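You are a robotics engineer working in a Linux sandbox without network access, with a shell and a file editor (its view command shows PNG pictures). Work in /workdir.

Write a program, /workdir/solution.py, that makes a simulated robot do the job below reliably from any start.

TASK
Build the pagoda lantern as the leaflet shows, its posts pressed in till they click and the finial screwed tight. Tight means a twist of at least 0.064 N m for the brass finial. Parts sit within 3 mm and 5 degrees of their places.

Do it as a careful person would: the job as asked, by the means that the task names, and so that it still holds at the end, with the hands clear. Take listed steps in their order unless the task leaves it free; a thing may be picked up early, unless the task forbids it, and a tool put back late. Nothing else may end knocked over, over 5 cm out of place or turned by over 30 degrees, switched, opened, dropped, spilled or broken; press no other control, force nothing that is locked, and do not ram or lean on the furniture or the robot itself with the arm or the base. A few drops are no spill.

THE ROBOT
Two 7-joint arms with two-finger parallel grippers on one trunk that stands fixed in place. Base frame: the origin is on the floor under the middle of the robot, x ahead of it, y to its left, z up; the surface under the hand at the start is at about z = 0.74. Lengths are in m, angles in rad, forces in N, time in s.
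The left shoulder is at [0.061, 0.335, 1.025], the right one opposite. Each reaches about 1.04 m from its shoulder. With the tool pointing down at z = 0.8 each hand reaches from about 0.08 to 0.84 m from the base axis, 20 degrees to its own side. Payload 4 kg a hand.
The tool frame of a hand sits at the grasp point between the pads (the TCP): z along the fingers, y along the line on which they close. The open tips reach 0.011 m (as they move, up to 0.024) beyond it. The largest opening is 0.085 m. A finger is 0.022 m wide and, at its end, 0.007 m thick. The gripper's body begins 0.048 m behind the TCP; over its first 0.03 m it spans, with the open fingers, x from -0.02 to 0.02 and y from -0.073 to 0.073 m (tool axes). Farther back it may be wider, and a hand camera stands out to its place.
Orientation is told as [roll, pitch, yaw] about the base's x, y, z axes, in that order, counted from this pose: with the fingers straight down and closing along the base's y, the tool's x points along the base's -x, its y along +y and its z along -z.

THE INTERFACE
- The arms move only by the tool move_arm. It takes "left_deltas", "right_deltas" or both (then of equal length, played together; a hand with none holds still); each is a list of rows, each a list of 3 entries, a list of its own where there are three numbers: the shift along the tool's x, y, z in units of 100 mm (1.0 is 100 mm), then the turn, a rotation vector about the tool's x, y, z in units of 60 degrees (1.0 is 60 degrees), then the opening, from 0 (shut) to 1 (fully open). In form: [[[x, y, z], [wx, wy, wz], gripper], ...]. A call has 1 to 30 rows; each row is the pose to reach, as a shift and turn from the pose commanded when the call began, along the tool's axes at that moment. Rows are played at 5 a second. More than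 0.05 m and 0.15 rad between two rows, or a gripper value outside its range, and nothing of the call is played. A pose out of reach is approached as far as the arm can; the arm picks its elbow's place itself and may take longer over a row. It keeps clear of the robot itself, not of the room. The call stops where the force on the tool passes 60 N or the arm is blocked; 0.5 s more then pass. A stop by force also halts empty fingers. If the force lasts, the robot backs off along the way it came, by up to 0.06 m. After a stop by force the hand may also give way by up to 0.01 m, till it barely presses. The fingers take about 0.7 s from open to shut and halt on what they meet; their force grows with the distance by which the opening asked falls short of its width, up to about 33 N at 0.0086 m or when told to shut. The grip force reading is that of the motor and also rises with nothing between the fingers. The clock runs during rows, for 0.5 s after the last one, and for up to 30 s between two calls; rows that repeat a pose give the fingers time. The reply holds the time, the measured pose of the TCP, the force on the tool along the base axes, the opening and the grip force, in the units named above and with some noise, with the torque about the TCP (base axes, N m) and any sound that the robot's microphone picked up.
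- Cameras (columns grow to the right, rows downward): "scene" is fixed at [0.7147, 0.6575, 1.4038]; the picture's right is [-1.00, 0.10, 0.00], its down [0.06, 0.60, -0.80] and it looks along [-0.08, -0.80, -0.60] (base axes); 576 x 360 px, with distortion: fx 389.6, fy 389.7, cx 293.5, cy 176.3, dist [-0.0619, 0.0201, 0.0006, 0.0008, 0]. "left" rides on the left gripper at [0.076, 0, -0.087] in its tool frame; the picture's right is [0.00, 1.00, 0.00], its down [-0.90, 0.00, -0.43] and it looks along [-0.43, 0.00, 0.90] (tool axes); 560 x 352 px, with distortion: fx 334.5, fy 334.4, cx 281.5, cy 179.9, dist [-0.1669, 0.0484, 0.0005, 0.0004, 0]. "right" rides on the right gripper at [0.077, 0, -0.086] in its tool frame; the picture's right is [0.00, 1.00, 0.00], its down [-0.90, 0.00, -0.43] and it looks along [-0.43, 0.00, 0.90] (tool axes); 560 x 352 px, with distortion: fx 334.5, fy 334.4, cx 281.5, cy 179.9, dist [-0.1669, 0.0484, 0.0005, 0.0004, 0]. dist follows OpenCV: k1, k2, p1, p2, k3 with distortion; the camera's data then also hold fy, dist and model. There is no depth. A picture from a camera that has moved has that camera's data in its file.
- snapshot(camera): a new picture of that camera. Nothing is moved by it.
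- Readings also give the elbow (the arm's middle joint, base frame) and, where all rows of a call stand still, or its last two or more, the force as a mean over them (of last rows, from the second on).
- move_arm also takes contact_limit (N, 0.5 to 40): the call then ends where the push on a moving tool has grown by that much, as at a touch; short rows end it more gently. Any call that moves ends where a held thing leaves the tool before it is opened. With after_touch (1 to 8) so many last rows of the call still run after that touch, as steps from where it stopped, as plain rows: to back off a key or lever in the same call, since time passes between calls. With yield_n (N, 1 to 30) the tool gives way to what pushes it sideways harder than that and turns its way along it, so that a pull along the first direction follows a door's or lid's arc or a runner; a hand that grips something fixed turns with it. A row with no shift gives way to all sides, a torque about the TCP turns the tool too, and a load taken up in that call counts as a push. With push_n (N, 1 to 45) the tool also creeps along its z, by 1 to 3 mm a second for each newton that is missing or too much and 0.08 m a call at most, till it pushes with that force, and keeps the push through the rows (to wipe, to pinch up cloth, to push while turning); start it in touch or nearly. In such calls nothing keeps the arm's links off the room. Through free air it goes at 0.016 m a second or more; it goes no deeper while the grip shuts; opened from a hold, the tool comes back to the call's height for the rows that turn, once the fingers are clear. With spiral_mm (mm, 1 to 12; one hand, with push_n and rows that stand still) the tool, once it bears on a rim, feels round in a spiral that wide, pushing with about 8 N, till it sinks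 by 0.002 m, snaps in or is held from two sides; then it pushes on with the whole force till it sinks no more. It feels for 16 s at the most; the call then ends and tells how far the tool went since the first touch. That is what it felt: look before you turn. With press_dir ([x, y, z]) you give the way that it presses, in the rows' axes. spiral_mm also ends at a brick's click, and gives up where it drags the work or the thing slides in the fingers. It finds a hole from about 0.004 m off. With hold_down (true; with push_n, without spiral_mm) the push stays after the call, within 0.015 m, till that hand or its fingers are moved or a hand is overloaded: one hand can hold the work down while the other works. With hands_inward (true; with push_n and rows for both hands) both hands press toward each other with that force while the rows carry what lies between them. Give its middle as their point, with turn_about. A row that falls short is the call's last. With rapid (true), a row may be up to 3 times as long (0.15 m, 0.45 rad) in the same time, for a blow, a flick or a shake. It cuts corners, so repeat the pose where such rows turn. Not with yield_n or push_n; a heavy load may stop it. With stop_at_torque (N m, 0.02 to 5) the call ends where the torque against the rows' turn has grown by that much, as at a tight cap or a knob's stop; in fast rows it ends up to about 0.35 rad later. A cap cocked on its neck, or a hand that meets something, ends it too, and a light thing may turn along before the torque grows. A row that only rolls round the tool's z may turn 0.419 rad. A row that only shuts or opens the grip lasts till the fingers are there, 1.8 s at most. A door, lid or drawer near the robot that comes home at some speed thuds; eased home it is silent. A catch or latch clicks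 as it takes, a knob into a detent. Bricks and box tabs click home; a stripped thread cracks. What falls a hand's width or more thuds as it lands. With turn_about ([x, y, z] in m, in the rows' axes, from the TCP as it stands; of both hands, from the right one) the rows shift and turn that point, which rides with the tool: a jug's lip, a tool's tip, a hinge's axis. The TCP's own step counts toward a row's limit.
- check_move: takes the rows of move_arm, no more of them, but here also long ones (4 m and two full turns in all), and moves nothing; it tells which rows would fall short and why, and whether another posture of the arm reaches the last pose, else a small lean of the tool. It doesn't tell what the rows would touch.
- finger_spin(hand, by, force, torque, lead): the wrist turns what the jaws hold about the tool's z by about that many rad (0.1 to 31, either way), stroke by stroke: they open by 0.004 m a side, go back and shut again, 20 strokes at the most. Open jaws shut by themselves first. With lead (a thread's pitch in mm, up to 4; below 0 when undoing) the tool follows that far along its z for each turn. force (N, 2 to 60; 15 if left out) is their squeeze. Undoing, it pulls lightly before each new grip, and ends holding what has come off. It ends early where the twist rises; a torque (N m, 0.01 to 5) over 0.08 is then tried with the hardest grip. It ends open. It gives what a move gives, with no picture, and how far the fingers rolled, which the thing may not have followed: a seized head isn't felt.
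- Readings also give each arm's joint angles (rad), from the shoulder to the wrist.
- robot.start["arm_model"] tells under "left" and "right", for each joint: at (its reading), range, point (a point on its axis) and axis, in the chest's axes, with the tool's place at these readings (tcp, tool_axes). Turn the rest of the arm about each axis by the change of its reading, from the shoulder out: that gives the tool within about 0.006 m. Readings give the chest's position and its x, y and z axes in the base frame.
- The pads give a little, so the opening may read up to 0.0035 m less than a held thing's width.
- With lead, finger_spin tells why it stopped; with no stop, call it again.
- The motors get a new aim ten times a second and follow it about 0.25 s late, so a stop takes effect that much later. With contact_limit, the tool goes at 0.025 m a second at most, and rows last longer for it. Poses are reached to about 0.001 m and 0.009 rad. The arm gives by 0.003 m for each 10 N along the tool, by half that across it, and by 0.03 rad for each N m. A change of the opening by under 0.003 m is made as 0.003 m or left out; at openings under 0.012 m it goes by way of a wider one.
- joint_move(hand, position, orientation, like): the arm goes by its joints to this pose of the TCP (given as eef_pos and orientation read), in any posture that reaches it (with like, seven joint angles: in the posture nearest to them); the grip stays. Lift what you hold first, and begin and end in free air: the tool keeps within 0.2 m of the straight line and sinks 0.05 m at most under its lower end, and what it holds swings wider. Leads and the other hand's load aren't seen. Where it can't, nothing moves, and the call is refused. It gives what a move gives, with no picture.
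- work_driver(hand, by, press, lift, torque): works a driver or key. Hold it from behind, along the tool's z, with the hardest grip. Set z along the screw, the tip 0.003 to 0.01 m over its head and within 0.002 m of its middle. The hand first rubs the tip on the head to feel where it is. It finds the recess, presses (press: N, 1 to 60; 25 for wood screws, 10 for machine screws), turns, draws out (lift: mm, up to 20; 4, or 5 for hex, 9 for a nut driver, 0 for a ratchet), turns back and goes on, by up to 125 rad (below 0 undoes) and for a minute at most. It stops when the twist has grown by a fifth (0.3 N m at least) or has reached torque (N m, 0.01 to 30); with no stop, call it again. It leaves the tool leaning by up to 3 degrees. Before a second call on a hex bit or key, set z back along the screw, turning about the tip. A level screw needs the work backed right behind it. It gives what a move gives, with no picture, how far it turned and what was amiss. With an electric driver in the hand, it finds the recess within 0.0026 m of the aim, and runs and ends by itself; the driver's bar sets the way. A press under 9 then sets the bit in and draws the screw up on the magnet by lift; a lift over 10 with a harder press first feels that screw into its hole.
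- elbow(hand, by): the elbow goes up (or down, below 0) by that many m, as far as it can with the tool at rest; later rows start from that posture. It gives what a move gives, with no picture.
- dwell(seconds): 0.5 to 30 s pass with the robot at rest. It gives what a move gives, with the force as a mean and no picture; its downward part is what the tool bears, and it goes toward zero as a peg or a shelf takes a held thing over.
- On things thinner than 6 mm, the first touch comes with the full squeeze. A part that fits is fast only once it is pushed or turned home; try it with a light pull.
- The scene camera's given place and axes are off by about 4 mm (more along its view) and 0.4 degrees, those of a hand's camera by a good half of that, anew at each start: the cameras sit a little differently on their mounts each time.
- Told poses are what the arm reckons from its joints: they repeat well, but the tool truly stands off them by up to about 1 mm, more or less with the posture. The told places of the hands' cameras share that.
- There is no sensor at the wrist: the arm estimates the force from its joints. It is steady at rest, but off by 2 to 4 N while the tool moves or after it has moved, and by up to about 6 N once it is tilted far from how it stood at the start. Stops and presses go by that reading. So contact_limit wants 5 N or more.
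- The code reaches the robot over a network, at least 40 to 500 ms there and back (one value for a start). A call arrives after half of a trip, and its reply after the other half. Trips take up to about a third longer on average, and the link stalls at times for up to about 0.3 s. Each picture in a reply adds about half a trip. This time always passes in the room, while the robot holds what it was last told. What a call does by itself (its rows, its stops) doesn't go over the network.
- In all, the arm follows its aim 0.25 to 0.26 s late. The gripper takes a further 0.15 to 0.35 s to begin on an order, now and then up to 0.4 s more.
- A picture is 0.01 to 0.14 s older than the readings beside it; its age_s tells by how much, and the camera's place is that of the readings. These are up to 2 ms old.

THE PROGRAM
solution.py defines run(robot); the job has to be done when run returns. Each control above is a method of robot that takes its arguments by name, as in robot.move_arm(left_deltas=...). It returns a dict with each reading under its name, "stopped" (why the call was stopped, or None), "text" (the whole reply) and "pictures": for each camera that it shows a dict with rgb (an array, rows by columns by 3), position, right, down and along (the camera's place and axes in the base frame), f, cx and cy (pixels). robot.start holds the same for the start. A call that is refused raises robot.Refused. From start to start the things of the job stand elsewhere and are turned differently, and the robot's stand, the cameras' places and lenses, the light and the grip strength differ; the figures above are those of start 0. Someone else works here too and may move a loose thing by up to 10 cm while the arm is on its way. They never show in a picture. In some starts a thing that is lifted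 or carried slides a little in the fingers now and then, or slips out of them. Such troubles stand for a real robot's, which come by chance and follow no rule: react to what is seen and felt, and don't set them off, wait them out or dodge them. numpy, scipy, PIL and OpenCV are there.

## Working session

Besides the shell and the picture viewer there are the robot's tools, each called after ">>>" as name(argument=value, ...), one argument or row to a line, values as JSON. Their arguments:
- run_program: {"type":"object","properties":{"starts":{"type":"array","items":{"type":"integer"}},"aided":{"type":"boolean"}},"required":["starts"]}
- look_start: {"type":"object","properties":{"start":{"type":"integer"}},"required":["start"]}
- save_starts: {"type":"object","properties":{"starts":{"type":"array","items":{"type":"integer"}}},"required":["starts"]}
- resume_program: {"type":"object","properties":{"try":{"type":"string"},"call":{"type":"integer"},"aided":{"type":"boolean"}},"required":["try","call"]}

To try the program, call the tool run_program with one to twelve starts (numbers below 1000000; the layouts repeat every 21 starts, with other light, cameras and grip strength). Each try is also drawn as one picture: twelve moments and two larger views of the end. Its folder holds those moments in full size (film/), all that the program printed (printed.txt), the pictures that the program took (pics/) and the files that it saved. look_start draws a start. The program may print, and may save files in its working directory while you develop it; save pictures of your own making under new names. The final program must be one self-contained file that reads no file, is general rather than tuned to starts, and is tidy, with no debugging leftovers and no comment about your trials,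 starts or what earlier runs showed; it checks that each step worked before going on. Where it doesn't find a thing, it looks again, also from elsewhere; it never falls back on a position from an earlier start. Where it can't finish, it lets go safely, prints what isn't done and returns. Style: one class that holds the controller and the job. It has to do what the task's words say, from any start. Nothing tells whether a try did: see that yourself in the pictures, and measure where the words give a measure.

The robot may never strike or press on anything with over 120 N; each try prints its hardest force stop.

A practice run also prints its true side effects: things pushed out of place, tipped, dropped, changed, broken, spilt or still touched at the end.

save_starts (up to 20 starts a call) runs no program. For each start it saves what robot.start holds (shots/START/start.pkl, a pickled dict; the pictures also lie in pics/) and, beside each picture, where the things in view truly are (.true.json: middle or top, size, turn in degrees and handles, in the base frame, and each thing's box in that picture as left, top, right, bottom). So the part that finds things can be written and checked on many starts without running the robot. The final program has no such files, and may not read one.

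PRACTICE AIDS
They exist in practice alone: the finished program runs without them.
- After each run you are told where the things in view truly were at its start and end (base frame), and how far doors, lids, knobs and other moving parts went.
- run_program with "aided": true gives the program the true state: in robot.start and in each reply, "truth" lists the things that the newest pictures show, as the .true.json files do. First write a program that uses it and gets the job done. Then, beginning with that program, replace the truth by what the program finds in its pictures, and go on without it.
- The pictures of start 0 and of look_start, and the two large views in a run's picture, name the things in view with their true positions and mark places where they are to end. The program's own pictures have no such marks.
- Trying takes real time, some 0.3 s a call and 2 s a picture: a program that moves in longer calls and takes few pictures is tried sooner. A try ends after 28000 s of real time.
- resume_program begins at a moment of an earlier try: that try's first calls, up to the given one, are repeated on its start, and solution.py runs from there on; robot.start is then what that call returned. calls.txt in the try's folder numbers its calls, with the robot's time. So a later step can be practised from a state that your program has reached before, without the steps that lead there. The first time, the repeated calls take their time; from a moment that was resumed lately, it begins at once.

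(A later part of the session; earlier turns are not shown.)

>>> run_program(
  starts=[0,1,2,3,5,6,7,8,9,10,11,12],
  aided=true,
)

```text
start 0: the program crashed; ended at 222 s after 114 calls; force stops 0; side effects: lant post0 is still touched; picture: runs/017_start0/film.png
truly, at the start (base frame, m): lantern plinth middle [0.663, -0.011, 0.756], turned -179.0 degrees; fretwork pane middle [0.623, 0.248, 0.793], turned 0.0 degrees; fretwork pane middle [0.623, 0.198, 0.793], turned 0.0 degrees; fretwork pane middle [0.624, 0.148, 0.793], turned 0.0 degrees; fretwork pane middle [0.624, 0.098, 0.793], turned 0.0 degrees; pink votive middle [0.832, 0.041, 0.77], turned 165.0 degrees; pagoda roof middle [0.82, -0.215, 0.784], turned -90.0 degrees; grooved post middle [0.627, -0.272, 0.808], turned -82.0 degrees; grooved post middle [0.636, -0.331, 0.808], turned -82.0 degrees; grooved post middle [0.695, -0.323, 0.808], turned -82.0 degrees; grooved post middle [0.686, -0.263, 0.808], turned -82.0 degrees; brass finial middle [0.641, -0.173, 0.754], turned 152.0 degrees; drip pan middle [0.66, -0.438, 0.765], turned -90.0 degrees; post block middle [0.661, -0.297, 0.751], turned -82.0 degrees; pane block middle [0.623, 0.173, 0.753], turned -90.0 degrees; drip pan middle [0.66, -0.525, 0.765], turned -90.0 degrees
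truly, at the end (base frame, m): lantern plinth middle [0.663, -0.011, 0.756], turned -179.0 degrees; fretwork pane middle [0.623, 0.248, 0.793], turned 0.0 degrees; fretwork pane middle [0.623, 0.198, 0.793], turned 0.0 degrees; fretwork pane middle [0.624, 0.148, 0.793], turned 0.0 degrees; fretwork pane middle [0.624, 0.098, 0.793], turned 0.0 degrees; pink votive middle [0.832, 0.041, 0.77], turned 165.0 degrees; pagoda roof middle [0.82, -0.215, 0.784], turned -90.0 degrees; grooved post middle [0.694, -0.017, 0.914], turned -87.0 degrees; grooved post middle [0.678, 0.03, 0.772], turned 43.0 degrees; grooved post middle [0.614, -0.062, 0.811], turned -89.0 degrees; grooved post middle [0.714, -0.06, 0.811], turned -89.0 degrees; brass finial middle [0.641, -0.173, 0.754], turned 152.0 degrees; pane block middle [0.623, 0.173, 0.753], turned -90.0 degrees; post block middle [0.661, -0.298, 0.751], turned -82.0 degrees; lantern leaflet middle [1.069, -0.115, 0.873], turned -101.0 degrees
: row 3 (row 3: joint 7 at its end (1 is at the shoulder); short by 0.0 m and 0.0 rad)', 'the right tool went since the first touch: [-0.0026, -0.0053, -0.0017]']
 172.8 push 12 F [2.8, 3.3, 7.4]
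 172.8 feel_in short 9.0
 194.1 push 15 F [0.6, 1.1, 2.8]
 195.8 push 25 F [1.5, 1.7, 3.2]
 197.6 push 35 F [-1.3, 1.1, 1.3]
 199.4 push 45 F [-15.7, 7.7, 43.2]
 202.6 press height -107.0 []
  inhand gripped post [-0.1 -1.1  0.5] tilt 1 
 217.6 take post right True cost 0.5 [0.623, -0.274, 0.862, 0.14, 0.3, -0.0] op 0.0160 q [0.836, 1.236, 1.646, 1.728, 1.646, -1.445, -2.079]
 221.4 call move_arm ['right hand out of reach, approached as far as the arm can: row 15 (row 15: joint 7 at its end (1 is at the shoulder); short by 0.041 m and 0.017 rad)']
  inhand above post [ 0.7  0.1 -0.2] tilt 1 
 222.3 call move_arm ['right hand out of reach, approached as far as the arm can: row 1 (row 1: joint 7 at its end (1 is at the shoulder); short by 0.016 m and 0.017 rad)']
Traceback (most recent call last):
  File "solution.py", line 838, in run
    LanternBuilder(robot).build()
    ~~~~~~~~~~~~~~~~~~~~~~~~~~~^^
  File "solution.py", line 831, in build
    fit()
    ~~~^^
  File "solution.py", line 728, in fit_post
    if self.lower(goal, 0.011) > 0.005:
       ~~~~~~~~~~^^^^^^^^^^^^^
  File "solution.py", line 844, in g
    r=f(self,*a,**k); s=show(self,r,*a,**k)
  File "solution.py", line 631, in lower
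    self.line_up(raised(goal, entry + 0.014))
    ~~~~~~~~~~~~^^^^^^^^^^^^^^^^^^^^^^^^^^^^^
  File "solution.py", line 626, in line_up
    self.play(hand, [pose(*(0.8 * error)) @ self.aim[hand]] * 2)
    ~~~~~~~~~^^^^^^^^^^^^^^^^^^^^^^^^^^^^^^^^^^^^^^^^^^^^^^^^^^^
  File "solution.py", line 199, in play
    stopped = self.call("move_arm", **{hand + "_deltas": rows}, **options)
  File "solution.py", line 844, in g
    r=f(self,*a,**k); s=show(self,r,*a,**k)
  File "solution.py", line 172, in call
    self.reading = getattr(self.robot, control)(**arguments)
                   ~~~~~~~~~~~~~~~~~~~~~~~~~~~~^^^^^^^^^^^^^
Refused: row 1 steps farther than a row can; nothing moved

start 1: the program ran to its end; ended at 309 s after 152 calls; force stops 0; side effects: lant post1 on the floor; picture: runs/017_start1/film.png
truly, at the start (base frame, m): lantern plinth middle [0.616, 0.011, 0.756], turned -88.0 degrees; fretwork pane middle [0.569, 0.318, 0.793], turned 2.0 degrees; fretwork pane middle [0.571, 0.268, 0.793], turned 2.0 degrees; fretwork pane middle [0.573, 0.218, 0.793], turned 2.0 degrees; fretwork pane middle [0.575, 0.168, 0.793], turned 2.0 degrees; pink votive middle [0.756, 0.002, 0.77], turned 48.0 degrees; pagoda roof middle [0.788, -0.195, 0.784], turned -101.0 degrees; grooved post middle [0.562, -0.141, 0.808], turned -65.0 degrees; grooved post middle [0.587, -0.195, 0.808], turned -65.0 degrees; grooved post middle [0.642, -0.169, 0.808], turned -65.0 degrees; grooved post middle [0.616, -0.115, 0.808], turned -65.0 degrees; brass finial middle [0.68, 0.157, 0.754], turned 174.0 degrees; pane block middle [0.572, 0.243, 0.753], turned -88.0 degrees; post block middle [0.602, -0.155, 0.751], turned -65.0 degrees; drip pan middle [0.61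, -0.388, 0.765], turned -90.0 degrees; drip pan middle [0.61, -0.475, 0.765], turned -90.0 degrees
truly, at the end (base frame, m): lantern plinth middle [0.704, 0.004, 0.756], turned -129.0 degrees; fretwork pane middle [0.569, 0.318, 0.793], turned 2.0 degrees; fretwork pane middle [0.571, 0.268, 0.793], turned 2.0 degrees; fretwork pane middle [0.573, 0.218, 0.793], turned 2.0 degrees; fretwork pane middle [0.575, 0.168, 0.793], turned 2.0 degrees; pink votive middle [0.8, -0.024, 0.77], turned 55.0 degrees; pagoda roof middle [0.788, -0.195, 0.784], turned -101.0 degrees; grooved post middle [0.775, 0.011, 0.811], turned -38.0 degrees; grooved post middle [0.474, -0.431, 0.008], turned -32.0 degrees; grooved post middle [0.634, -0.004, 0.811], turned -129.0 degrees; grooved post middle [0.712, -0.067, 0.811], turned -128.0 degrees; brass finial middle [0.748, 0.093, 0.754], turned -14.0 degrees; drip pan middle [0.61, -0.475, 0.765], turned -90.0 degrees; drip pan middle [0.61, -0.388, 0.765], turned -90.0 degrees; drip pan middle [0.61, -0.562, 0.765], turned -90.0 degrees; drip pan middle [0.688, -0.431, 0.765], turned -90.0 degrees
 tilt 0 
 182.1 take post left True cost 0.1 [0.56, -0.138, 0.862, -1.134, 0.2, -0.0] op 0.0161 q [0.956, 0.963, 0.583, 1.033, -0.632, 1.119, 0.745]
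  inhand above post [ 0.1  0.1 -0.6] tilt 1 
  inhand lined post [ 0.7  0.1 -0.1] tilt 0 
 189.6 lower short 0.5 [0.662, 0.06, 0.865, 0.023, 0.192, -0.004] q [0.85, 0.988, 0.902, 1.154, -0.738, 1.126, -0.04]
 200.4 call move_arm ['heard: snap']
 200.4 push 15 F [-4.2, 1.6, 14.3]
 201.7 press height -0.8 ['heard: snap']
  inhand gripped post [-0.3  0.6  0.5] tilt 0 
 217.1 take post right True cost 0.2 [0.586, -0.196, 0.862, 0.436, 0.1, -0.0] op 0.0161 q [0.85, 0.916, 1.148, 1.567, 2.189, -1.178, -2.22]
 221.1 call move_arm ['right hand out of reach, approached as far as the arm can: row 13 (row 13: joint 7 at its end (1 is at the shoulder); short by 0.014 m and 0.017 rad)']
  inhand above post [0.1 0.4 0.4] tilt 0 
 222.2 call move_arm ['right hand out of reach, approached as far as the arm can: row 1 (row 1: joint 7 at its end (1 is at the shoulder); short by 0.019 m and 0.017 rad)']
 223.1 call move_arm ['right hand out of reach, approached as far as the arm can: row 1 (row 1: joint 7 at its end (1 is at the shoulder); short by 0.026 m and 0.0 rad)']
 224.0 call move_arm ['right hand out of reach, approached as far as the arm can: row 1 (row 1: joint 7 at its end (1 is at the shoulder); short by 0.022 m and 0.0 rad)']
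 224.9 call move_arm ['right hand out of reach, approached as far as the arm can: row 1 (row 1: joint 7 at its end (1 is at the shoulder); short by 0.012 m and 0.0 rad)']
  inhand lined post [-0.3  0.9  0.2] tilt 0 
 227.7 lower short 11.0 [0.56, 0.047, 0.876, 0.079, 0.106, 0.0] q [1.196, 1.374, 1.803, 1.178, 1.658, -1.751, -3.046]
 245.0 call move_arm ['the right tool went since the first touch: [-0.0053, 0.0019, -0.0019]']
 245.0 push 12 F [-0.1, -4.3, 8.2]
 245.0 feel_in short 9.0
 248.3 call move_arm ['right hand out of reach, approached as far as the arm can: row 3 (row 3: joint 7 at its end (1 is at the shoulder); short by 0.006 m and 0.0 rad)']
 265.4 push 15 F [0.5, 3.1, 14.9]
 267.2 push 25 F [0.2, 4.2, 24.6]
 269.1 push 35 F [0.9, 4.9, 35.1]
 270.9 push 45 F [3.1, 6.0, 44.4]
 272.0 press height 10.0 []
 277.4 call move_arm ['heard: thud, thud']
  NOT THERE votive [0.756 0.002 0.77 ] [([0.8, -0.023, 0.77], 0)]
SURVEY 277.4
Not finished: TILTED {'name': 'grooved post', 'centre': [0.474, -0.431, 0.008], 'size': [0.016, 0.016, 0.117], 'yaw': -32.0, 'tilt': 90, 'foot_top_z': [0.0, 0.016]}

start 2: the program ran to its end; ended at 399 s after 273 calls; force stops 0; side effects: none; picture: runs/017_start2/film.png
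truly, at the start (base frame, m): lantern plinth middle [0.655, -0.021, 0.756], turned -84.0 degrees; fretwork pane middle [0.625, 0.258, 0.793], turned 6.0 degrees; fretwork pane middle [0.63, 0.208, 0.793], turned 6.0 degrees; fretwork pane middle [0.636, 0.159, 0.793], turned 6.0 degrees; fretwork pane middle [0.641, 0.109, 0.793], turned 6.0 degrees; pink votive middle [0.743, 0.214, 0.77], turned 68.0 degrees; pagoda roof middle [0.817, -0.225, 0.784], turned -78.0 degrees; grooved post middle [0.618, -0.154, 0.808], turned -105.0 degrees; grooved post middle [0.602, -0.212, 0.808], turned -105.0 degrees; grooved post middle [0.66, -0.228, 0.808], turned -105.0 degrees; grooved post middle [0.676, -0.17, 0.808], turned -105.0 degrees; brass finial middle [0.817, 0.001, 0.754], turned -147.0 degrees; pane block middle [0.633, 0.184, 0.753], turned -84.0 degrees; post block middle [0.639, -0.191, 0.751], turned -105.0 degrees; drip pan middle [0.66, -0.438, 0.765], turned -90.0 degrees; drip pan middle [0.66, -0.525, 0.765], turned -90.0 degrees
truly, at the end (base frame, m): lantern plinth middle [0.655, -0.021, 0.756], turned -84.0 degrees; fretwork pane middle [0.65, 0.029, 0.811], turned 6.0 degrees; fretwork pane middle [0.63, 0.208, 0.793], turned 6.0 degrees; fretwork pane middle [0.636, 0.159, 0.793], turned 6.0 degrees; fretwork pane middle [0.641, 0.109, 0.793], turned 6.0 degrees; pink votive middle [0.655, -0.021, 0.794], turned 66.0 degrees; pagoda roof middle [0.817, -0.225, 0.784], turned -78.0 degrees; grooved post middle [0.7, 0.034, 0.811], turned -84.0 degrees; grooved post middle [0.6, 0.024, 0.811], turned -84.0 degrees; grooved post middle [0.71, -0.066, 0.811], turned -83.0 degrees; grooved post middle [0.61, -0.076, 0.811], turned -84.0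 degrees; brass finial middle [0.765, 0.114, 0.754], turned -172.0 degrees; drip pan middle [0.66, -0.438, 0.765], turned -90.0 degrees; drip pan middle [0.66, -0.525, 0.765], turned -90.0 degrees; drip pan middle [0.66, -0.612, 0.765], turned -90.0 degrees; drip pan middle [0.738, -0.481, 0.765], turned -90.0 degrees
l move_arm ['right hand out of reach, approached as far as the arm can: row 1 (row 1: joint 7 at its end (1 is at the shoulder); short by 0.026 m and 0.105 rad)']
 370.7 call move_arm ['right hand out of reach, approached as far as the arm can: row 2 (row 2: joint 7 at its end (1 is at the shoulder); short by 0.005 m and 0.017 rad)']
  inhand gripped pane [-0.   2.2  0. ] tilt 0 
 375.3 call move_arm ['right hand out of reach, approached as far as the arm can: row 1 (row 1: joint 7 at its end (1 is at the shoulder); short by 0.007 m and 0.0 rad)']
 375.3 take pane right False cost 1.3 [0.611, 0.102, 0.927, 0.229, 0.304, -0.016] op 0.0179 q [1.194, 1.307, 1.789, 1.007, 1.676, -1.588, -3.056]
 376.9 call move_arm ['right hand out of reach, approached as far as the arm can: row 3 (row 3: joint 7 at its end (1 is at the shoulder); short by 0.022 m and 0.052 rad)']
 377.9 call move_arm ['right hand out of reach, approached as far as the arm can: row 1 (row 1: joint 7 at its end (1 is at the shoulder); short by 0.027 m and 0.122 rad)']
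 379.0 call move_arm ['right hand out of reach, approached as far as the arm can: row 2 (row 2: joint 7 at its end (1 is at the shoulder); short by 0.005 m and 0.017 rad)']
  inhand gripped pane [-0.4  0.3 -0.2] tilt 0 
 383.4 call move_arm ['right hand out of reach, approached as far as the arm can: row 1 (row 1: joint 7 at its end (1 is at the shoulder); short by 0.007 m and 0.0 rad)']
 383.4 take pane right False cost 1.3 [0.61, 0.105, 0.928, 0.236, 0.307, -0.022] op 0.0179 q [1.194, 1.316, 1.813, 0.997, 1.658, -1.602, -3.06]
 385.0 call move_arm ['right hand out of reach, approached as far as the arm can: row 3 (row 3: joint 7 at its end (1 is at the shoulder); short by 0.022 m and 0.052 rad)']
 386.1 call move_arm ['right hand out of reach, approached as far as the arm can: row 1 (row 1: joint 7 at its end (1 is at the shoulder); short by 0.013 m and 0.07 rad)']
 387.1 call move_arm ['right hand out of reach, approached as far as the arm can: row 2 (row 2: joint 7 at its end (1 is at the shoulder); short by 0.005 m and 0.017 rad)']
  inhand gripped pane [ 0.2 -1.9  0.9] tilt 0 
 391.7 call move_arm ['right hand out of reach, approached as far as the arm can: row 1 (row 1: joint 7 at its end (1 is at the shoulder); short by 0.007 m and 0.0 rad)']
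 391.7 take pane right False cost 1.3 [0.61, 0.107, 0.93, 0.238, 0.307, -0.023] op 0.0179 q [1.196, 1.306, 1.794, 0.991, 1.677, -1.592, -3.065]
Not finished: no pane could be fetched

start 3: the program crashed; ended at 86 s after 34 calls; force stops 0; side effects: none; picture: runs/017_start3/film.png
truly, at the start (base frame, m): lantern plinth middle [0.613, 0.019, 0.756], turned -92.0 degrees; fretwork pane middle [0.619, 0.293, 0.793], turned -1.0 degrees; fretwork pane middle [0.619, 0.243, 0.793], turned -1.0 degrees; fretwork pane middle [0.618, 0.193, 0.793], turned -1.0 degrees; fretwork pane middle [0.618, 0.143, 0.793], turned -1.0 degrees; pink votive middle [0.751, 0.138, 0.77], turned 112.0 degrees; pagoda roof middle [0.784, -0.181, 0.784], turned -96.0 degrees; grooved post middle [0.554, -0.209, 0.808], turned -72.0 degrees; grooved post middle [0.573, -0.266, 0.808], turned -72.0 degrees; grooved post middle [0.63, -0.247, 0.808], turned -72.0 degrees; grooved post middle [0.611, -0.19, 0.808], turned -72.0 degrees; brass finial middle [0.739, -0.04, 0.754], turned 71.0 degrees; pane block middle [0.618, 0.218, 0.753], turned -91.0 degrees; post block middle [0.592, -0.228, 0.751], turned -72.0 degrees; drip pan middle [0.61, -0.388, 0.765], turned -90.0 degrees; drip pan middle [0.61, -0.475, 0.765], turned -90.0 degrees
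truly, at the end (base frame, m): lantern plinth middle [0.613, 0.019, 0.756], turned -92.0 degrees; fretwork pane middle [0.619, 0.293, 0.793], turned -1.0 degrees; fretwork pane middle [0.619, 0.243, 0.793], turned -1.0 degrees; fretwork pane middle [0.618, 0.193, 0.793], turned -1.0 degrees; fretwork pane middle [0.618, 0.143, 0.793], turned -1.0 degrees; pagoda roof middle [0.784, -0.181, 0.784], turned -96.0 degrees; grooved post middle [0.554, -0.209, 0.808], turned -72.0 degrees; grooved post middle [0.573, -0.266, 0.808], turned -72.0 degrees; grooved post middle [0.63, -0.247, 0.808], turned -72.0 degrees; grooved post middle [0.611, -0.19, 0.808], turned -72.0 degrees; brass finial middle [0.739, -0.04, 0.754], turned 71.0 degrees; drip pan middle [0.61, -0.388, 0.765], turned -90.0 degrees; post block middle [0.592, -0.228, 0.751], turned -72.0 degrees; plain brass cup middle [0.785, -0.355, 0.771], turned -90.0 degrees; plain brass cup middle [0.785, -0.415, 0.771], turned -90.0 degrees; peg board middle [0.7, -0.475, 0.753], turned -90.0 degrees
[[-0.342, 0.241, -0.031, 1.655, -0.059, 1.056, 0.335], [-0.353, 0.243, -0.047, 1.653, -0.056, 1.058, 0.333]]
SURVEY 14.4
  73.7 bring_plinth_into_reach [0.613 0.019 0.74 ] -1.61
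  85.8 call move_arm ['right hand out of reach, approached as far as the arm can: row 11 (row 11: joint 6, 7 at its end (1 is at the shoulder); short by 0.02 m and 0.07 rad)']
Traceback (most recent call last):
  File "solution.py", line 838, in run
    LanternBuilder(robot).build()
    ~~~~~~~~~~~~~~~~~~~~~~~~~~~^^
  File "solution.py", line 827, in build
    self.clear_finial()
    ~~~~~~~~~~~~~~~~~^^
  File "solution.py", line 722, in clear_finial
    self.put_aside(finial, stopovers, cost)
    ~~~~~~~~~~~~~~^^^^^^^^^^^^^^^^^^^^^^^^^
  File "solution.py", line 844, in g
    r=f(self,*a,**k); s=show(self,r,*a,**k)
  File "solution.py", line 648, in put_aside
    if plan and self.take(plan) and self.carry(stopovers[plan.goal]):
                ~~~~~~~~~^^^^^^
  File "solution.py", line 844, in g
    r=f(self,*a,**k); s=show(self,r,*a,**k)
  File "solution.py", line 576, in take
    self.travel(hand, thing.pose @ plan.grip, 0.045)
    ~~~~~~~~~~~^^^^^^^^^^^^^^^^^^^^^^^^^^^^^^^^^^^^^
  File "solution.py", line 248, in travel
    stopped = self.play(hand, self.route(hand, self.aim[hand], raised(target, rise), others, held))
  File "solution.py", line 199, in play
    stopped = self.call("move_arm", **{hand + "_deltas": rows}, **options)
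  File "solution.py", line 844, in g
    r=f(self,*a,**k); s=show(self,r,*a,**k)
  File "solution.py", line 172, in call
    self.reading = getattr(self.robot, control)(**arguments)
                   ~~~~~~~~~~~~~~~~~~~~~~~~~~~~^^^^^^^^^^^^^
Refused: row 1 steps farther than a row can; nothing moved

start 5: the program crashed; ended at 423 s after 245 calls; force stops 0; side effects: none; picture: runs/017_start5/film.png
truly, at the start (base frame, m): lantern plinth middle [0.705, 0.017, 0.756], turned -79.0 degrees; fretwork pane middle [0.634, 0.313, 0.793], turned -2.0 degrees; fretwork pane middle [0.632, 0.263, 0.793], turned -2.0 degrees; fretwork pane middle [0.63, 0.213, 0.793], turned -2.0 degrees; fretwork pane middle [0.628, 0.163, 0.793], turned -2.0 degrees; pink votive middle [0.739, 0.249, 0.77], turned 15.0 degrees; pagoda roof middle [0.814, -0.204, 0.784], turned -94.0 degrees; grooved post middle [0.607, -0.127, 0.808], turned -100.0 degrees; grooved post middle [0.597, -0.186, 0.808], turned -100.0 degrees; grooved post middle [0.656, -0.197, 0.808], turned -100.0 degrees; grooved post middle [0.667, -0.137, 0.808], turned -100.0 degrees; brass finial middle [0.611, -0.284, 0.754], turned 111.0 degrees; drip pan middle [0.66, -0.388, 0.765], turned -90.0 degrees; pane block middle [0.631, 0.238, 0.753], turned -92.0 degrees; drip pan middle [0.66, -0.475, 0.765], turned -90.0 degrees; post block middle [0.632, -0.162, 0.751], turned -100.0 degrees
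truly, at the end (base frame, m): lantern plinth middle [0.705, 0.016, 0.756], turned -78.0 degrees; fretwork pane middle [0.754, 0.026, 0.811], turned -78.0 degrees; fretwork pane middle [0.716, -0.033, 0.811], turned 12.0 degrees; fretwork pane middle [0.656, 0.006, 0.811], turned -78.0 degrees; fretwork pane middle [0.695, 0.065, 0.811], turned 12.0 degrees; pink votive middle [0.705, 0.016, 0.794], turned 43.0 degrees; pagoda roof middle [0.706, 0.015, 0.904], turned -78.0 degrees; grooved post middle [0.744, 0.075, 0.811], turned -78.0 degrees; grooved post middle [0.764, -0.023, 0.811], turned -78.0 degrees; grooved post middle [0.667, -0.044, 0.811], turned -80.0 degrees; grooved post middle [0.646, 0.054, 0.811], turned -78.0 degrees; brass finial middle [0.611, -0.284, 0.754], turned 111.0 degrees; post block middle [0.632, -0.163, 0.751], turned -100.0 degrees; pane block middle [0.631, 0.238, 0.753], turned -92.0 degrees; lantern leaflet middle [1.076, 0.041, 0.873], turned -89.0 degrees; plain brass cup middle [0.835, -0.355, 0.771], turned -90.0 degrees
0.843, 1.677, -1.581, -2.974]
 420.8 call move_arm ['right hand out of reach, approached as far as the arm can: row 3 (row 3: joint 7 at its end (1 is at the shoulder); short by 0.015 m and 0.07 rad)']
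 421.8 call move_arm ['right hand out of reach, approached as far as the arm can: row 1 (row 1: joint 7 at its end (1 is at the shoulder); short by 0.022 m and 0.122 rad)']
 422.8 call move_arm ['right hand out of reach, approached as far as the arm can: row 2 (row 2: joint 7 at its end (1 is at the shoulder); short by 0.005 m and 0.035 rad)']
Traceback (most recent call last):
  File "solution.py", line 838, in run
    LanternBuilder(robot).build()
    ~~~~~~~~~~~~~~~~~~~~~~~~~~~^^
  File "solution.py", line 831, in build
    fit()
    ~~~^^
  File "solution.py", line 764, in fit_finial
    seat = self.fetch("finial")
  File "solution.py", line 662, in fetch
    if self.put_aside(thing, *self.stopovers(thing, goals, others)):
       ~~~~~~~~~~~~~~^^^^^^^^^^^^^^^^^^^^^^^^^^^^^^^^^^^^^^^^^^^^^^
  File "solution.py", line 844, in g
    r=f(self,*a,**k); s=show(self,r,*a,**k)
  File "solution.py", line 648, in put_aside
    if plan and self.take(plan) and self.carry(stopovers[plan.goal]):
                ~~~~~~~~~^^^^^^
  File "solution.py", line 844, in g
    r=f(self,*a,**k); s=show(self,r,*a,**k)
  File "solution.py", line 585, in take
    if self.feel(hand, target, 7.0, 0.005):
       ~~~~~~~~~^^^^^^^^^^^^^^^^^^^^^^^^^^
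  File "solution.py", line 219, in feel
    return self.play(hand, self.line(hand, self.aim[hand], target, step), contact_limit=limit)
           ~~~~~~~~~^^^^^^^^^^^^^^^^^^^^^^^^^^^^^^^^^^^^^^^^^^^^^^^^^^^^^^^^^^^^^^^^^^^^^^^^^^
  File "solution.py", line 199, in play
    stopped = self.call("move_arm", **{hand + "_deltas": rows}, **options)
  File "solution.py", line 844, in g
    r=f(self,*a,**k); s=show(self,r,*a,**k)
  File "solution.py", line 172, in call
    self.reading = getattr(self.robot, control)(**arguments)
                   ~~~~~~~~~~~~~~~~~~~~~~~~~~~~^^^^^^^^^^^^^
Refused: row 1 steps farther than a row can; nothing moved

start 6: the program crashed; ended at 79 s after 32 calls; force stops 0; side effects: none; picture: runs/017_start6/film.png
truly, at the start (base frame, m): lantern plinth middle [0.632, 0.127, 0.756], turned -93.0 degrees; fretwork pane middle [0.589, 0.402, 0.793], turned 1.0 degrees; fretwork pane middle [0.59, 0.352, 0.793], turned 1.0 degrees; fretwork pane middle [0.591, 0.302, 0.793], turned 1.0 degrees; fretwork pane middle [0.592, 0.252, 0.793], turned 1.0 degrees; pink votive middle [0.779, 0.292, 0.77], turned -7.0 degrees; pagoda roof middle [0.775, -0.102, 0.784], turned -86.0 degrees; grooved post middle [0.573, -0.097, 0.808], turned -103.0 degrees; grooved post middle [0.56, -0.155, 0.808], turned -103.0 degrees; grooved post middle [0.618, -0.169, 0.808], turned -103.0 degrees; grooved post middle [0.632, -0.111, 0.808], turned -103.0 degrees; brass finial middle [0.515, 0.198, 0.754], turned 123.0 degrees; pane block middle [0.59, 0.327, 0.753], turned -89.0 degrees; post block middle [0.596, -0.133, 0.751], turned -103.0 degrees; drip pan middle [0.61, -0.288, 0.765], turned -90.0 degrees; drip pan middle [0.61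, -0.375, 0.765], turned -90.0 degrees
truly, at the end (base frame, m): lantern plinth middle [0.632, 0.127, 0.756], turned -93.0 degrees; fretwork pane middle [0.589, 0.402, 0.793], turned 1.0 degrees; fretwork pane middle [0.59, 0.352, 0.793], turned 1.0 degrees; fretwork pane middle [0.591, 0.302, 0.793], turned 1.0 degrees; fretwork pane middle [0.592, 0.252, 0.793], turned 1.0 degrees; pink votive middle [0.779, 0.292, 0.77], turned -7.0 degrees; pagoda roof middle [0.775, -0.102, 0.784], turned -86.0 degrees; grooved post middle [0.573, -0.097, 0.808], turned -103.0 degrees; grooved post middle [0.56, -0.155, 0.808], turned -103.0 degrees; grooved post middle [0.618, -0.169, 0.808], turned -103.0 degrees; grooved post middle [0.632, -0.111, 0.808], turned -103.0 degrees; brass finial middle [0.515, 0.198, 0.754], turned 123.0 degrees; post block middle [0.596, -0.133, 0.751], turned -103.0 degrees; pane block middle [0.59, 0.327, 0.753], turned -89.0 degrees; plain brass cup middle [0.785, -0.255, 0.771], turned -90.0 degrees; peg board middle [0.7, -0.375, 0.753], turned -90.0 degrees
[[-0.386, 0.246, -0.087, 1.648, -0.045, 1.063, 0.325], [-0.379, 0.243, -0.077, 1.651, -0.049, 1.061, 0.328]]
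SURVEY 14.3
  67.3 bring_plinth_into_reach [0.632 0.127 0.74 ] -1.62
  78.6 call move_arm ['right hand out of reach, approached as far as the arm can: row 17 (row 17: joint 6, 7 at its end (1 is at the shoulder); short by 0.025 m and 0.052 rad)']
Traceback (most recent call last):
  File "solution.py", line 838, in run
    LanternBuilder(robot).build()
    ~~~~~~~~~~~~~~~~~~~~~~~~~~~^^
  File "solution.py", line 827, in build
    self.clear_finial()
    ~~~~~~~~~~~~~~~~~^^
  File "solution.py", line 722, in clear_finial
    self.put_aside(finial, stopovers, cost)
    ~~~~~~~~~~~~~~^^^^^^^^^^^^^^^^^^^^^^^^^
  File "solution.py", line 844, in g
    r=f(self,*a,**k); s=show(self,r,*a,**k)
  File "solution.py", line 648, in put_aside
    if plan and self.take(plan) and self.carry(stopovers[plan.goal]):
                ~~~~~~~~~^^^^^^
  File "solution.py", line 844, in g
    r=f(self,*a,**k); s=show(self,r,*a,**k)
  File "solution.py", line 576, in take
    self.travel(hand, thing.pose @ plan.grip, 0.045)
    ~~~~~~~~~~~^^^^^^^^^^^^^^^^^^^^^^^^^^^^^^^^^^^^^
  File "solution.py", line 248, in travel
    stopped = self.play(hand, self.route(hand, self.aim[hand], raised(target, rise), others, held))
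  File "solution.py", line 199, in play
    stopped = self.call("move_arm", **{hand + "_deltas": rows}, **options)
  File "solution.py", line 844, in g
    r=f(self,*a,**k); s=show(self,r,*a,**k)
  File "solution.py", line 172, in call
    self.reading = getattr(self.robot, control)(**arguments)
                   ~~~~~~~~~~~~~~~~~~~~~~~~~~~~^^^^^^^^^^^^^
Refused: row 1 steps farther than a row can; nothing moved

start 7: the program crashed; ended at 223 s after 102 calls; force stops 0; side effects: lant post2 is still touched; picture: runs/017_start7/film.png
truly, at the start (base frame, m): lantern plinth middle [0.676, 0.069, 0.756], turned -84.0 degrees; fretwork pane middle [0.613, 0.348, 0.793], turned -8.0 degrees; fretwork pane middle [0.606, 0.298, 0.793], turned -8.0 degrees; fretwork pane middle [0.599, 0.249, 0.793], turned -8.0 degrees; fretwork pane middle [0.592, 0.199, 0.793], turned -8.0 degrees; pink votive middle [0.717, 0.296, 0.77], turned 146.0 degrees; pagoda roof middle [0.743, -0.141, 0.784], turned -78.0 degrees; grooved post middle [0.538, -0.167, 0.808], turned -87.0 degrees; grooved post middle [0.541, -0.227, 0.808], turned -87.0 degrees; grooved post middle [0.601, -0.224, 0.808], turned -87.0 degrees; grooved post middle [0.598, -0.164, 0.808], turned -87.0 degrees; brass finial middle [0.79, 0.242, 0.754], turned -110.0 degrees; post block middle [0.569, -0.196, 0.751], turned -87.0 degrees; drip pan middle [0.61, -0.338, 0.765], turned -90.0 degrees; drip pan middle [0.61, -0.425, 0.765], turned -90.0 degrees; drip pan middle [0.688, -0.381, 0.765], turned -90.0 degrees
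truly, at the end (base frame, m): lantern plinth middle [0.676, 0.068, 0.756], turned -83.0 degrees; fretwork pane middle [0.613, 0.348, 0.793], turned -8.0 degrees; fretwork pane middle [0.606, 0.298, 0.793], turned -8.0 degrees; fretwork pane middle [0.599, 0.249, 0.793], turned -8.0 degrees; fretwork pane middle [0.592, 0.199, 0.793], turned -8.0 degrees; pink votive middle [0.717, 0.296, 0.77], turned 146.0 degrees; pagoda roof middle [0.743, -0.141, 0.784], turned -78.0 degrees; grooved post middle [0.72, 0.123, 0.811], turned 7.0 degrees; grooved post middle [0.541, -0.227, 0.808], turned -87.0 degrees; grooved post middle [0.613, 0.029, 0.936], turned -84.0 degrees; grooved post middle [0.632, 0.012, 0.811], turned -83.0 degrees; brass finial middle [0.558, -0.01, 0.754], turned 0.0 degrees; post block middle [0.569, -0.195, 0.751], turned -87.0 degrees; pane block middle [0.603, 0.274, 0.753], turned -98.0 degrees; drip pan middle [0.61, -0.338, 0.765], turned -90.0 degrees; plain brass cup middle [0.785, -0.305, 0.771], turned -90.0 degrees
131, 0.941, -0.035, 1.094, 0.784]
  inhand above post [ 0.2 -0.2 -0. ] tilt 0 
  inhand lined post [ 0.2  0.2 -0.9] tilt 0 
 186.3 lower short 0.6 [0.717, 0.123, 0.865, 0.125, 0.202, -0.004] q [0.475, 0.935, 0.318, 1.004, -0.201, 1.044, -0.344]
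 198.3 push 15 F [-0.1, 1.7, 14.3]
 200.3 call move_arm ['heard: snap']
 200.3 push 25 F [-3.9, 3.1, 25.3]
 201.7 press height -1.2 ['heard: snap']
  inhand gripped post [ 0.  -0.3  0.2] tilt 0 
 217.4 take post right True cost 0.2 [0.598, -0.224, 0.862, 0.052, 0.2, -0.0] op 0.0159 q [0.885, 0.932, 1.236, 1.669, 2.082, -1.082, -2.473]
 221.8 call move_arm ['right hand out of reach, approached as far as the arm can: row 14 (row 14: joint 7 at its end (1 is at the shoulder); short by 0.014 m and 0.0 rad)']
  inhand above post [0.1 0.3 0.4] tilt 0 
 223.1 call move_arm ['right hand out of reach, approached as far as the arm can: row 1 (row 1: joint 7 at its end (1 is at the shoulder); short by 0.018 m and 0.0 rad)']
Traceback (most recent call last):
  File "solution.py", line 838, in run
    LanternBuilder(robot).build()
    ~~~~~~~~~~~~~~~~~~~~~~~~~~~^^
  File "solution.py", line 831, in build
    fit()
    ~~~^^
  File "solution.py", line 728, in fit_post
    if self.lower(goal, 0.011) > 0.005:
       ~~~~~~~~~~^^^^^^^^^^^^^
  File "solution.py", line 844, in g
    r=f(self,*a,**k); s=show(self,r,*a,**k)
  File "solution.py", line 631, in lower
    self.line_up(raised(goal, entry + 0.014))
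    ~~~~~~~~~~~~^^^^^^^^^^^^^^^^^^^^^^^^^^^^^
  File "solution.py", line 626, in line_up
    self.play(hand, [pose(*(0.8 * error)) @ self.aim[hand]] * 2)
    ~~~~~~~~~^^^^^^^^^^^^^^^^^^^^^^^^^^^^^^^^^^^^^^^^^^^^^^^^^^^
  File "solution.py", line 199, in play
    stopped = self.call("move_arm", **{hand + "_deltas": rows}, **options)
  File "solution.py", line 844, in g
    r=f(self,*a,**k); s=show(self,r,*a,**k)
  File "solution.py", line 172, in call
    self.reading = getattr(self.robot, control)(**arguments)
                   ~~~~~~~~~~~~~~~~~~~~~~~~~~~~^^^^^^^^^^^^^
Refused: row 1 steps farther than a row can; nothing moved

start 8: the program crashed; ended at 226 s after 121 calls; force stops 0; side effects: lant post0 is still touched; picture: runs/017_start8/film.png
truly, at the start (base frame, m): lantern plinth middle [0.71, -0.023, 0.756], turned 85.0 degrees; fretwork pane middle [0.597, 0.264, 0.793], turned 3.0 degrees; fretwork pane middle [0.6, 0.214, 0.793], turned 3.0 degrees; fretwork pane middle [0.603, 0.164, 0.793], turned 3.0 degrees; fretwork pane middle [0.605, 0.114, 0.793], turned 3.0 degrees; pink votive middle [0.805, 0.119, 0.77], turned -171.0 degrees; pagoda roof middle [0.768, -0.224, 0.784], turned -92.0 degrees; grooved post middle [0.572, -0.252, 0.808], turned -97.0 degrees; grooved post middle [0.565, -0.311, 0.808], turned -97.0 degrees; grooved post middle [0.624, -0.318, 0.808], turned -97.0 degrees; grooved post middle [0.631, -0.259, 0.808], turned -97.0 degrees; brass finial middle [0.592, -0.179, 0.754], turned -99.0 degrees; pane block middle [0.601, 0.189, 0.753], turned -87.0 degrees; post block middle [0.598, -0.285, 0.751], turned -97.0 degrees; drip pan middle [0.61, -0.438, 0.765], turned -90.0 degrees; drip pan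 middle [0.61, -0.525, 0.765], turned -90.0 degrees
truly, at the end (base frame, m): lantern plinth middle [0.709, -0.024, 0.756], turned 72.0 degrees; fretwork pane middle [0.597, 0.264, 0.793], turned 3.0 degrees; fretwork pane middle [0.6, 0.214, 0.793], turned 3.0 degrees; fretwork pane middle [0.603, 0.164, 0.793], turned 3.0 degrees; fretwork pane middle [0.605, 0.114, 0.793], turned 3.0 degrees; pink votive middle [0.805, 0.119, 0.77], turned -171.0 degrees; pagoda roof middle [0.765, -0.287, 0.784], turned -89.0 degrees; grooved post middle [0.686, -0.138, 0.84], turned -104.0 degrees; grooved post middle [0.565, -0.311, 0.808], turned -97.0 degrees; grooved post middle [0.654, -0.056, 0.772], turned 159.0 degrees; grooved post middle [0.677, 0.04, 0.811], turned -18.0 degrees; brass finial middle [0.631, -0.177, 0.76], turned 154.0 degrees; post block middle [0.598, -0.285, 0.751], turned -97.0 degrees; lantern leaflet middle [1.028, -0.048, 0.873], turned -104.0 degrees; pane block middle [0.601, 0.189, 0.753], turned -87.0 degrees; peg board middle [0.7, -0.525, 0.753], turned -90.0 degrees
1, 1.672, -1.606, -2.491]
  inhand above post [-0.4 -0.4 -0. ] tilt 0 
  inhand lined post [0.1 0.5 0.3] tilt 0 
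 195.8 lower short 0.2 [0.676, 0.036, 0.866, 1.259, 0.206, -0.005] q [0.831, 1.326, 1.571, 0.782, 1.552, -1.667, -1.944]
 207.9 push 15 F [-2.0, 1.3, 14.5]
 209.8 call move_arm ['heard: snap']
 209.8 push 25 F [-5.2, -0.9, 24.9]
 211.2 press height -1.0 ['heard: snap']
  inhand gripped post [ 0.1 -0.4 -0.7] tilt 0 
 221.3 take post right True cost 0.6 [0.569, -0.252, 0.862, -0.122, 0.2, -0.0] op 0.0159 q [0.949, 1.292, 1.758, 1.775, 1.749, -1.546, -2.402]
 224.4 call move_arm ['right hand out of reach, approached as far as the arm can: row 10 (row 10: joint 7 at its end (1 is at the shoulder); short by 0.006 m and 0.0 rad)']
  inhand above post [-1.2  0.2 -3.1] tilt 0 SLID
 225.8 call move_arm ['right hand out of reach, approached as far as the arm can: row 1 (row 1: joint 7 at its end (1 is at the shoulder); short by 0.018 m and 0.017 rad)']
Traceback (most recent call last):
  File "solution.py", line 838, in run
    LanternBuilder(robot).build()
    ~~~~~~~~~~~~~~~~~~~~~~~~~~~^^
  File "solution.py", line 831, in build
    fit()
    ~~~^^
  File "solution.py", line 728, in fit_post
    if self.lower(goal, 0.011) > 0.005:
       ~~~~~~~~~~^^^^^^^^^^^^^
  File "solution.py", line 844, in g
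    r=f(self,*a,**k); s=show(self,r,*a,**k)
  File "solution.py", line 631, in lower
    self.line_up(raised(goal, entry + 0.014))
    ~~~~~~~~~~~~^^^^^^^^^^^^^^^^^^^^^^^^^^^^^
  File "solution.py", line 626, in line_up
    self.play(hand, [pose(*(0.8 * error)) @ self.aim[hand]] * 2)
    ~~~~~~~~~^^^^^^^^^^^^^^^^^^^^^^^^^^^^^^^^^^^^^^^^^^^^^^^^^^^
  File "solution.py", line 199, in play
    stopped = self.call("move_arm", **{hand + "_deltas": rows}, **options)
  File "solution.py", line 844, in g
    r=f(self,*a,**k); s=show(self,r,*a,**k)
  File "solution.py", line 172, in call
    self.reading = getattr(self.robot, control)(**arguments)
                   ~~~~~~~~~~~~~~~~~~~~~~~~~~~~^^^^^^^^^^^^^
Refused: row 1 steps farther than a row can; nothing moved

start 9: the program ran to its end; ended at 478 s after 273 calls; force stops 0; side effects: none; picture: runs/017_start9/film.png
truly, at the start (base frame, m): lantern plinth middle [0.59, 0.001, 0.756], turned -8.0 degrees; fretwork pane middle [0.593, 0.363, 0.793], turned -3.0 degrees; fretwork pane middle [0.591, 0.313, 0.793], turned -3.0 degrees; fretwork pane middle [0.588, 0.263, 0.793], turned -3.0 degrees; fretwork pane middle [0.585, 0.213, 0.793], turned -3.0 degrees; pink votive middle [0.697, 0.153, 0.77], turned -145.0 degrees; pagoda roof middle [0.786, -0.157, 0.784], turned -87.0 degrees; grooved post middle [0.553, -0.157, 0.808], turned -71.0 degrees; grooved post middle [0.572, -0.214, 0.808], turned -71.0 degrees; grooved post middle [0.628, -0.195, 0.808], turned -71.0 degrees; grooved post middle [0.609, -0.138, 0.808], turned -71.0 degrees; brass finial middle [0.772, 0.145, 0.754], turned 129.0 degrees; pane block middle [0.589, 0.288, 0.753], turned -93.0 degrees; post block middle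 [0.591, -0.176, 0.751], turned -71.0 degrees; drip pan middle [0.61, -0.338, 0.765], turned -90.0 degrees; drip pan middle [0.61, -0.425, 0.765], turned -90.0 degrees
truly, at the end (base frame, m): lantern plinth middle [0.591, -0.003, 0.756], turned -10.0 degrees; fretwork pane middle [0.582, -0.052, 0.811], turned -10.0 degrees; pagoda roof middle [0.602, -0.01, 0.908], turned -94.0 degrees; grooved post middle [0.631, -0.061, 0.811], turned -99.0 degrees; brass finial middle [0.594, -0.004, 0.965], turned -180.0 degrees; drip pan middle [0.61, -0.425, 0.765], turned -90.0 degrees; drip pan middle [0.61, -0.512, 0.765], turned -90.0 degrees; drip pan middle [0.61, -0.338, 0.765], turned -90.0 degrees; drip pan middle [0.688, -0.469, 0.765], turned -90.0 degrees; drip pan middle [0.688, -0.381, 0.765], turned -90.0 degrees; pane block middle [0.589, 0.288, 0.753], turned -93.0 degrees; peg board middle [0.7, -0.425, 0.753], turned -90.0 degrees; plain brass cup middle [0.785, -0.425, 0.771], turned -90.0 degrees; plain brass cup middle [0.785, -0.485, 0.771], turned -90.0 degrees; plain brass cup middle [0.785, -0.365, 0.771], turned -90.0 degrees; post block middle [0.591, -0.177, 0.751], turned -71.0 degrees
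ulder); short by 0.029 m and 0.0 rad)']
 365.1 call move_arm ['right hand out of reach, approached as far as the arm can: row 1 (row 1: joint 7 at its end (1 is at the shoulder); short by 0.019 m and 0.0 rad)']
 365.9 call move_arm ['right hand out of reach, approached as far as the arm can: row 1 (row 1: joint 7 at its end (1 is at the shoulder); short by 0.014 m and 0.0 rad)']
  inhand lined roof [-0.   0.3 -0.1] tilt 1 
 368.0 lower short 10.6 [0.601, -0.01, 0.956, -0.063, 0.298, -0.009] q [1.18, 1.333, 1.986, 1.265, 1.669, -1.733, -3.051]
 378.9 call move_arm ['right hand out of reach, approached as far as the arm can: row 3 (row 3: joint 7 at its end (1 is at the shoulder); short by 0.0 m and 0.0 rad)', 'the right tool went since the first touch: [-0.0008, 0.0012, -0.0056]', 'stopped in row 3 (right hand): it sank and bears again, or is held from two sides; the commanded pose is now the measured one']
 378.9 push 8 F [-1.3, -1.2, -1.4]
 378.9 feel_in short 4.6
 381.6 call move_arm ['right hand out of reach, approached as far as the arm can: row 2 (row 2: joint 7 at its end (1 is at the shoulder); short by 0.016 m and 0.0 rad)']
  inhand gripped finial [-0.  -0.1 -0. ] tilt 85 SLID
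 400.0 take finial left True cost 13.1 [0.772, 0.146, 0.769, -0.89, 0.216, -0.0] op 0.0268 q [0.391, 1.218, 0.625, 0.782, -0.799, 1.15, 1.012]
  inhand lined finial [-0.1 -0.6 -0.2] tilt 85 SLID
 410.8 lower short -0.2 [0.702, 0.193, 0.769, 1.467, 0.216, -0.002] q [0.668, 1.323, 1.171, 0.901, -0.911, 1.374, -1.353]
 413.8 put_aside finial -> True [0.7   0.174 0.752] up 0.09
  shifted finial [-0.0046 -0.0007  0.0002]
  inhand gripped finial [-0.1 -0.5 -1.4] tilt 84 SLID
 422.9 take finial left True cost 9.2 [0.698, 0.202, 0.77, 1.465, -0.581, -0.002] op 0.0268 q [0.223, 1.251, 0.78, 0.974, -1.297, 1.518, -0.897]
  inhand lined finial [ 1.  -0.3 -0.3] tilt 2 SLID
 435.2 lower short 0.8 [0.71, -0.174, 0.771, 0.0, 0.901, -0.003] q [1.311, 1.531, 1.295, 1.009, -0.887, 0.541, -0.646]
 438.3 put_aside finial -> True [ 0.725 -0.174  0.741] up 1.00
  inhand gripped finial [ 0.  -1.5 -0.4] tilt 0 
 458.0 take finial right True cost 0.0 [0.723, -0.175, 0.775, 0.173, 0.2, 0.0] op 0.0268 q [0.74, 1.429, 1.532, 1.162, 1.602, -1.424, -2.541]
  shifted plinth [ 0.001 -0.003  0.   ]
  inhand above finial [ 0.3 -1.3 -0.1] tilt 0 
  inhand lined finial [ 0.3 -1.  -0.3] tilt 0 
 468.7 lower short 0.3 [0.59, -0.004, 0.98, 0.528, 0.201, 0.002] q [1.122, 1.122, 1.712, 1.189, 1.82, -1.696, -2.487]

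start 10: the program ran to its end; ended at 243 s after 121 calls; force stops 0; side effects: none; picture: runs/017_start10/film.png
truly, at the start (base frame, m): lantern plinth middle [0.645, -0.032, 0.756], turned -104.0 degrees; fretwork pane middle [0.597, 0.253, 0.793], turned 0.0 degrees; fretwork pane middle [0.597, 0.203, 0.793], turned 0.0 degrees; fretwork pane middle [0.597, 0.153, 0.793], turned 0.0 degrees; fretwork pane middle [0.597, 0.103, 0.793], turned 0.0 degrees; pink votive middle [0.746, 0.145, 0.77], turned 173.0 degrees; pagoda roof middle [0.77, -0.215, 0.784], turned -90.0 degrees; grooved post middle [0.573, -0.224, 0.808], turned -84.0 degrees; grooved post middle [0.579, -0.284, 0.808], turned -84.0 degrees; grooved post middle [0.639, -0.278, 0.808], turned -84.0 degrees; grooved post middle [0.633, -0.219, 0.808], turned -84.0 degrees; brass finial middle [0.786, 0.05, 0.754], turned -43.0 degrees; post block middle [0.606, -0.251, 0.751], turned -84.0 degrees; drip pan middle [0.61, -0.438, 0.765], turned -90.0 degrees; pane block middle [0.597, 0.178, 0.753], turned -90.0 degrees; drip pan middle [0.61, -0.525, 0.765], turned -90.0 degrees
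truly, at the end (base frame, m): lantern plinth middle [0.645, -0.032, 0.756], turned -104.0 degrees; fretwork pane middle [0.597, 0.253, 0.793], turned 0.0 degrees; fretwork pane middle [0.597, 0.203, 0.793], turned 0.0 degrees; fretwork pane middle [0.597, 0.153, 0.793], turned 0.0 degrees; fretwork pane middle [0.597, 0.103, 0.793], turned 0.0 degrees; pink votive middle [0.746, 0.145, 0.77], turned 173.0 degrees; pagoda roof middle [0.77, -0.215, 0.784], turned -90.0 degrees; grooved post middle [0.573, -0.224, 0.808], turned -84.0 degrees; grooved post middle [0.566, -0.285, 0.813], turned -85.0 degrees; grooved post middle [0.611, -0.133, 0.748], turned 172.0 degrees; grooved post middle [0.609, 0.029, 0.811], turned -14.0 degrees; brass finial middle [0.761, 0.087, 0.754], turned -18.0 degrees; drip pan middle [0.61, -0.438, 0.765], turned -90.0 degrees; drip pan middle [0.61, -0.525, 0.765], turned -90.0 degrees; drip pan middle [0.688, -0.481, 0.765], turned -90.0 degrees; drip pan middle [0.61, -0.612, 0.765], turned -90.0 degrees
0 
 111.2 call move_arm ['right hand out of reach, approached as far as the arm can: row 1 (row 1: joint 7 at its end (1 is at the shoulder); short by 0.017 m and 0.052 rad)']
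 112.0 call move_arm ['right hand out of reach, approached as far as the arm can: row 1 (row 1: joint 7 at its end (1 is at the shoulder); short by 0.008 m and 0.0 rad)']
 112.8 call move_arm ['right hand out of reach, approached as far as the arm can: row 1 (row 1: joint 7 at its end (1 is at the shoulder); short by 0.008 m and 0.0 rad)']
 113.9 call move_arm ['right hand out of reach, approached as far as the arm can: row 1 (row 1: joint 7 at its end (1 is at the shoulder); short by 0.008 m and 0.0 rad)']
  inhand lined post [-0.3  0.4 -0.5] tilt 1 
 115.9 lower short 11.2 [0.674, -0.102, 0.877, -0.196, 0.214, 0.005] q [0.927, 1.408, 1.848, 1.185, 1.597, -1.674, -3.053]
 133.2 call move_arm ['right hand out of reach, approached as far as the arm can: row 3 (row 3: joint 7 at its end (1 is at the shoulder); short by 0.0 m and 0.0 rad)', 'the right tool went since the first touch: [-0.0052, 0.0023, -0.002]']
 133.2 push 12 F [-1.7, -3.7, 8.3]
 133.2 feel_in short 9.1
 136.4 call move_arm ['right hand out of reach, approached as far as the arm can: row 3 (row 3: joint 7 at its end (1 is at the shoulder); short by 0.008 m and 0.0 rad)']
 144.5 push 15 F [1.6, -1.3, 0.9]
 146.3 push 25 F [0.9, -1.0, 0.8]
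 148.2 push 35 F [0.3, -1.4, 1.0]
 150.0 push 45 F [-14.0, -5.2, 41.9]
 153.3 press height -106.6 []
  inhand gripped post [0.1 0.1 0.3] tilt 0 
 161.2 take post right True cost 0.2 [0.63, -0.219, 0.862, 0.105, 0.2, -0.0] op 0.0160 q [0.873, 1.36, 1.775, 1.548, 1.635, -1.634, -2.337]
  inhand above post [-0.2 -0.8  0.2] tilt 0 
  inhand lined post [-0.2 -0.8  0.2] tilt 0 
 168.7 lower short 0.2 [0.608, 0.027, 0.865, 1.327, 0.201, 0.0] q [1.018, 1.319, 1.639, 1.141, 1.573, -1.712, -1.696]
 189.8 call move_arm ['heard: snap']
 189.8 push 15 F [-1.3, -0.5, 15.4]
 191.0 press height -0.3 ['heard: snap']
  inhand gripped post [-0.   0.3  0.6] tilt 0 
 205.7 take post right True cost 0.2 [0.578, -0.284, 0.862, 0.105, 0.1, -0.0] op 0.0160 q [0.81, 1.265, 1.703, 1.656, 1.805, -1.614, -2.161]
 208.1 call move_arm ['stopped in row 8 (right hand): the held thing left the tool; the commanded pose is now the measured one']
SURVEY 211.0
Not finished: TILTED {'name': 'grooved post', 'centre': [0.611, -0.133, 0.748], 'size': [0.016, 0.016, 0.117], 'yaw': 172.0, 'tilt': 90, 'foot_top_z': [0.74, 0.756]}

start 11: the program crashed; ended at 197 s after 92 calls; force stops 0; side effects: lant post1 is still touched; picture: runs/017_start11/film.png
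truly, at the start (base frame, m): lantern plinth middle [0.642, 0.024, 0.756], turned -91.0 degrees; fretwork pane middle [0.636, 0.293, 0.793], turned 7.0 degrees; fretwork pane middle [0.642, 0.244, 0.793], turned 7.0 degrees; fretwork pane middle [0.648, 0.194, 0.793], turned 7.0 degrees; fretwork pane middle [0.654, 0.144, 0.793], turned 7.0 degrees; pink votive middle [0.837, 0.073, 0.77], turned 19.0 degrees; pagoda roof middle [0.815, -0.126, 0.784], turned -93.0 degrees; grooved post middle [0.587, -0.186, 0.808], turned -89.0 degrees; grooved post middle [0.588, -0.246, 0.808], turned -89.0 degrees; grooved post middle [0.648, -0.245, 0.808], turned -89.0 degrees; grooved post middle [0.647, -0.185, 0.808], turned -89.0 degrees; brass finial middle [0.764, 0.174, 0.754], turned -116.0 degrees; drip pan middle [0.66, -0.388, 0.765], turned -90.0 degrees; post block middle [0.618, -0.215, 0.751], turned -89.0 degrees; pane block middle [0.645, 0.219, 0.753], turned -83.0 degrees; drip pan middle [0.66, -0.475, 0.765], turned -90.0 degrees
truly, at the end (base frame, m): lantern plinth middle [0.642, 0.024, 0.756], turned -91.0 degrees; fretwork pane middle [0.636, 0.293, 0.793], turned 7.0 degrees; fretwork pane middle [0.642, 0.244, 0.793], turned 7.0 degrees; fretwork pane middle [0.648, 0.194, 0.793], turned 7.0 degrees; fretwork pane middle [0.654, 0.144, 0.793], turned 7.0 degrees; pink votive middle [0.837, 0.073, 0.77], turned 19.0 degrees; pagoda roof middle [0.815, -0.126, 0.784], turned -93.0 degrees; grooved post middle [0.587, -0.185, 0.808], turned -89.0 degrees; grooved post middle [0.59, -0.018, 0.94], turned -90.0 degrees; grooved post middle [0.608, -0.014, 0.772], turned 42.0 degrees; grooved post middle [0.659, -0.095, 0.748], turned -86.0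 degrees; brass finial middle [0.764, 0.174, 0.754], turned -116.0 degrees; post block middle [0.618, -0.215, 0.751], turned -89.0 degrees; pane block middle [0.645, 0.219, 0.753], turned -83.0 degrees; drip pan middle [0.66, -0.388, 0.765], turned -90.0 degrees
.644, -0.185, 0.862, 0.017, 0.2, -0.0] op 0.0160 q [0.909, 1.33, 1.714, 1.456, 1.684, -1.567, -2.552]
  inhand above post [0.2 0.3 0.6] tilt 0 
  inhand lined post [0.3 0.5 0.7] tilt 0 
 146.9 lower short 15.1 [0.589, -0.025, 0.88, -0.02, 0.208, -0.003] q [1.189, 1.335, 1.763, 1.37, 1.73, -1.597, -2.939]
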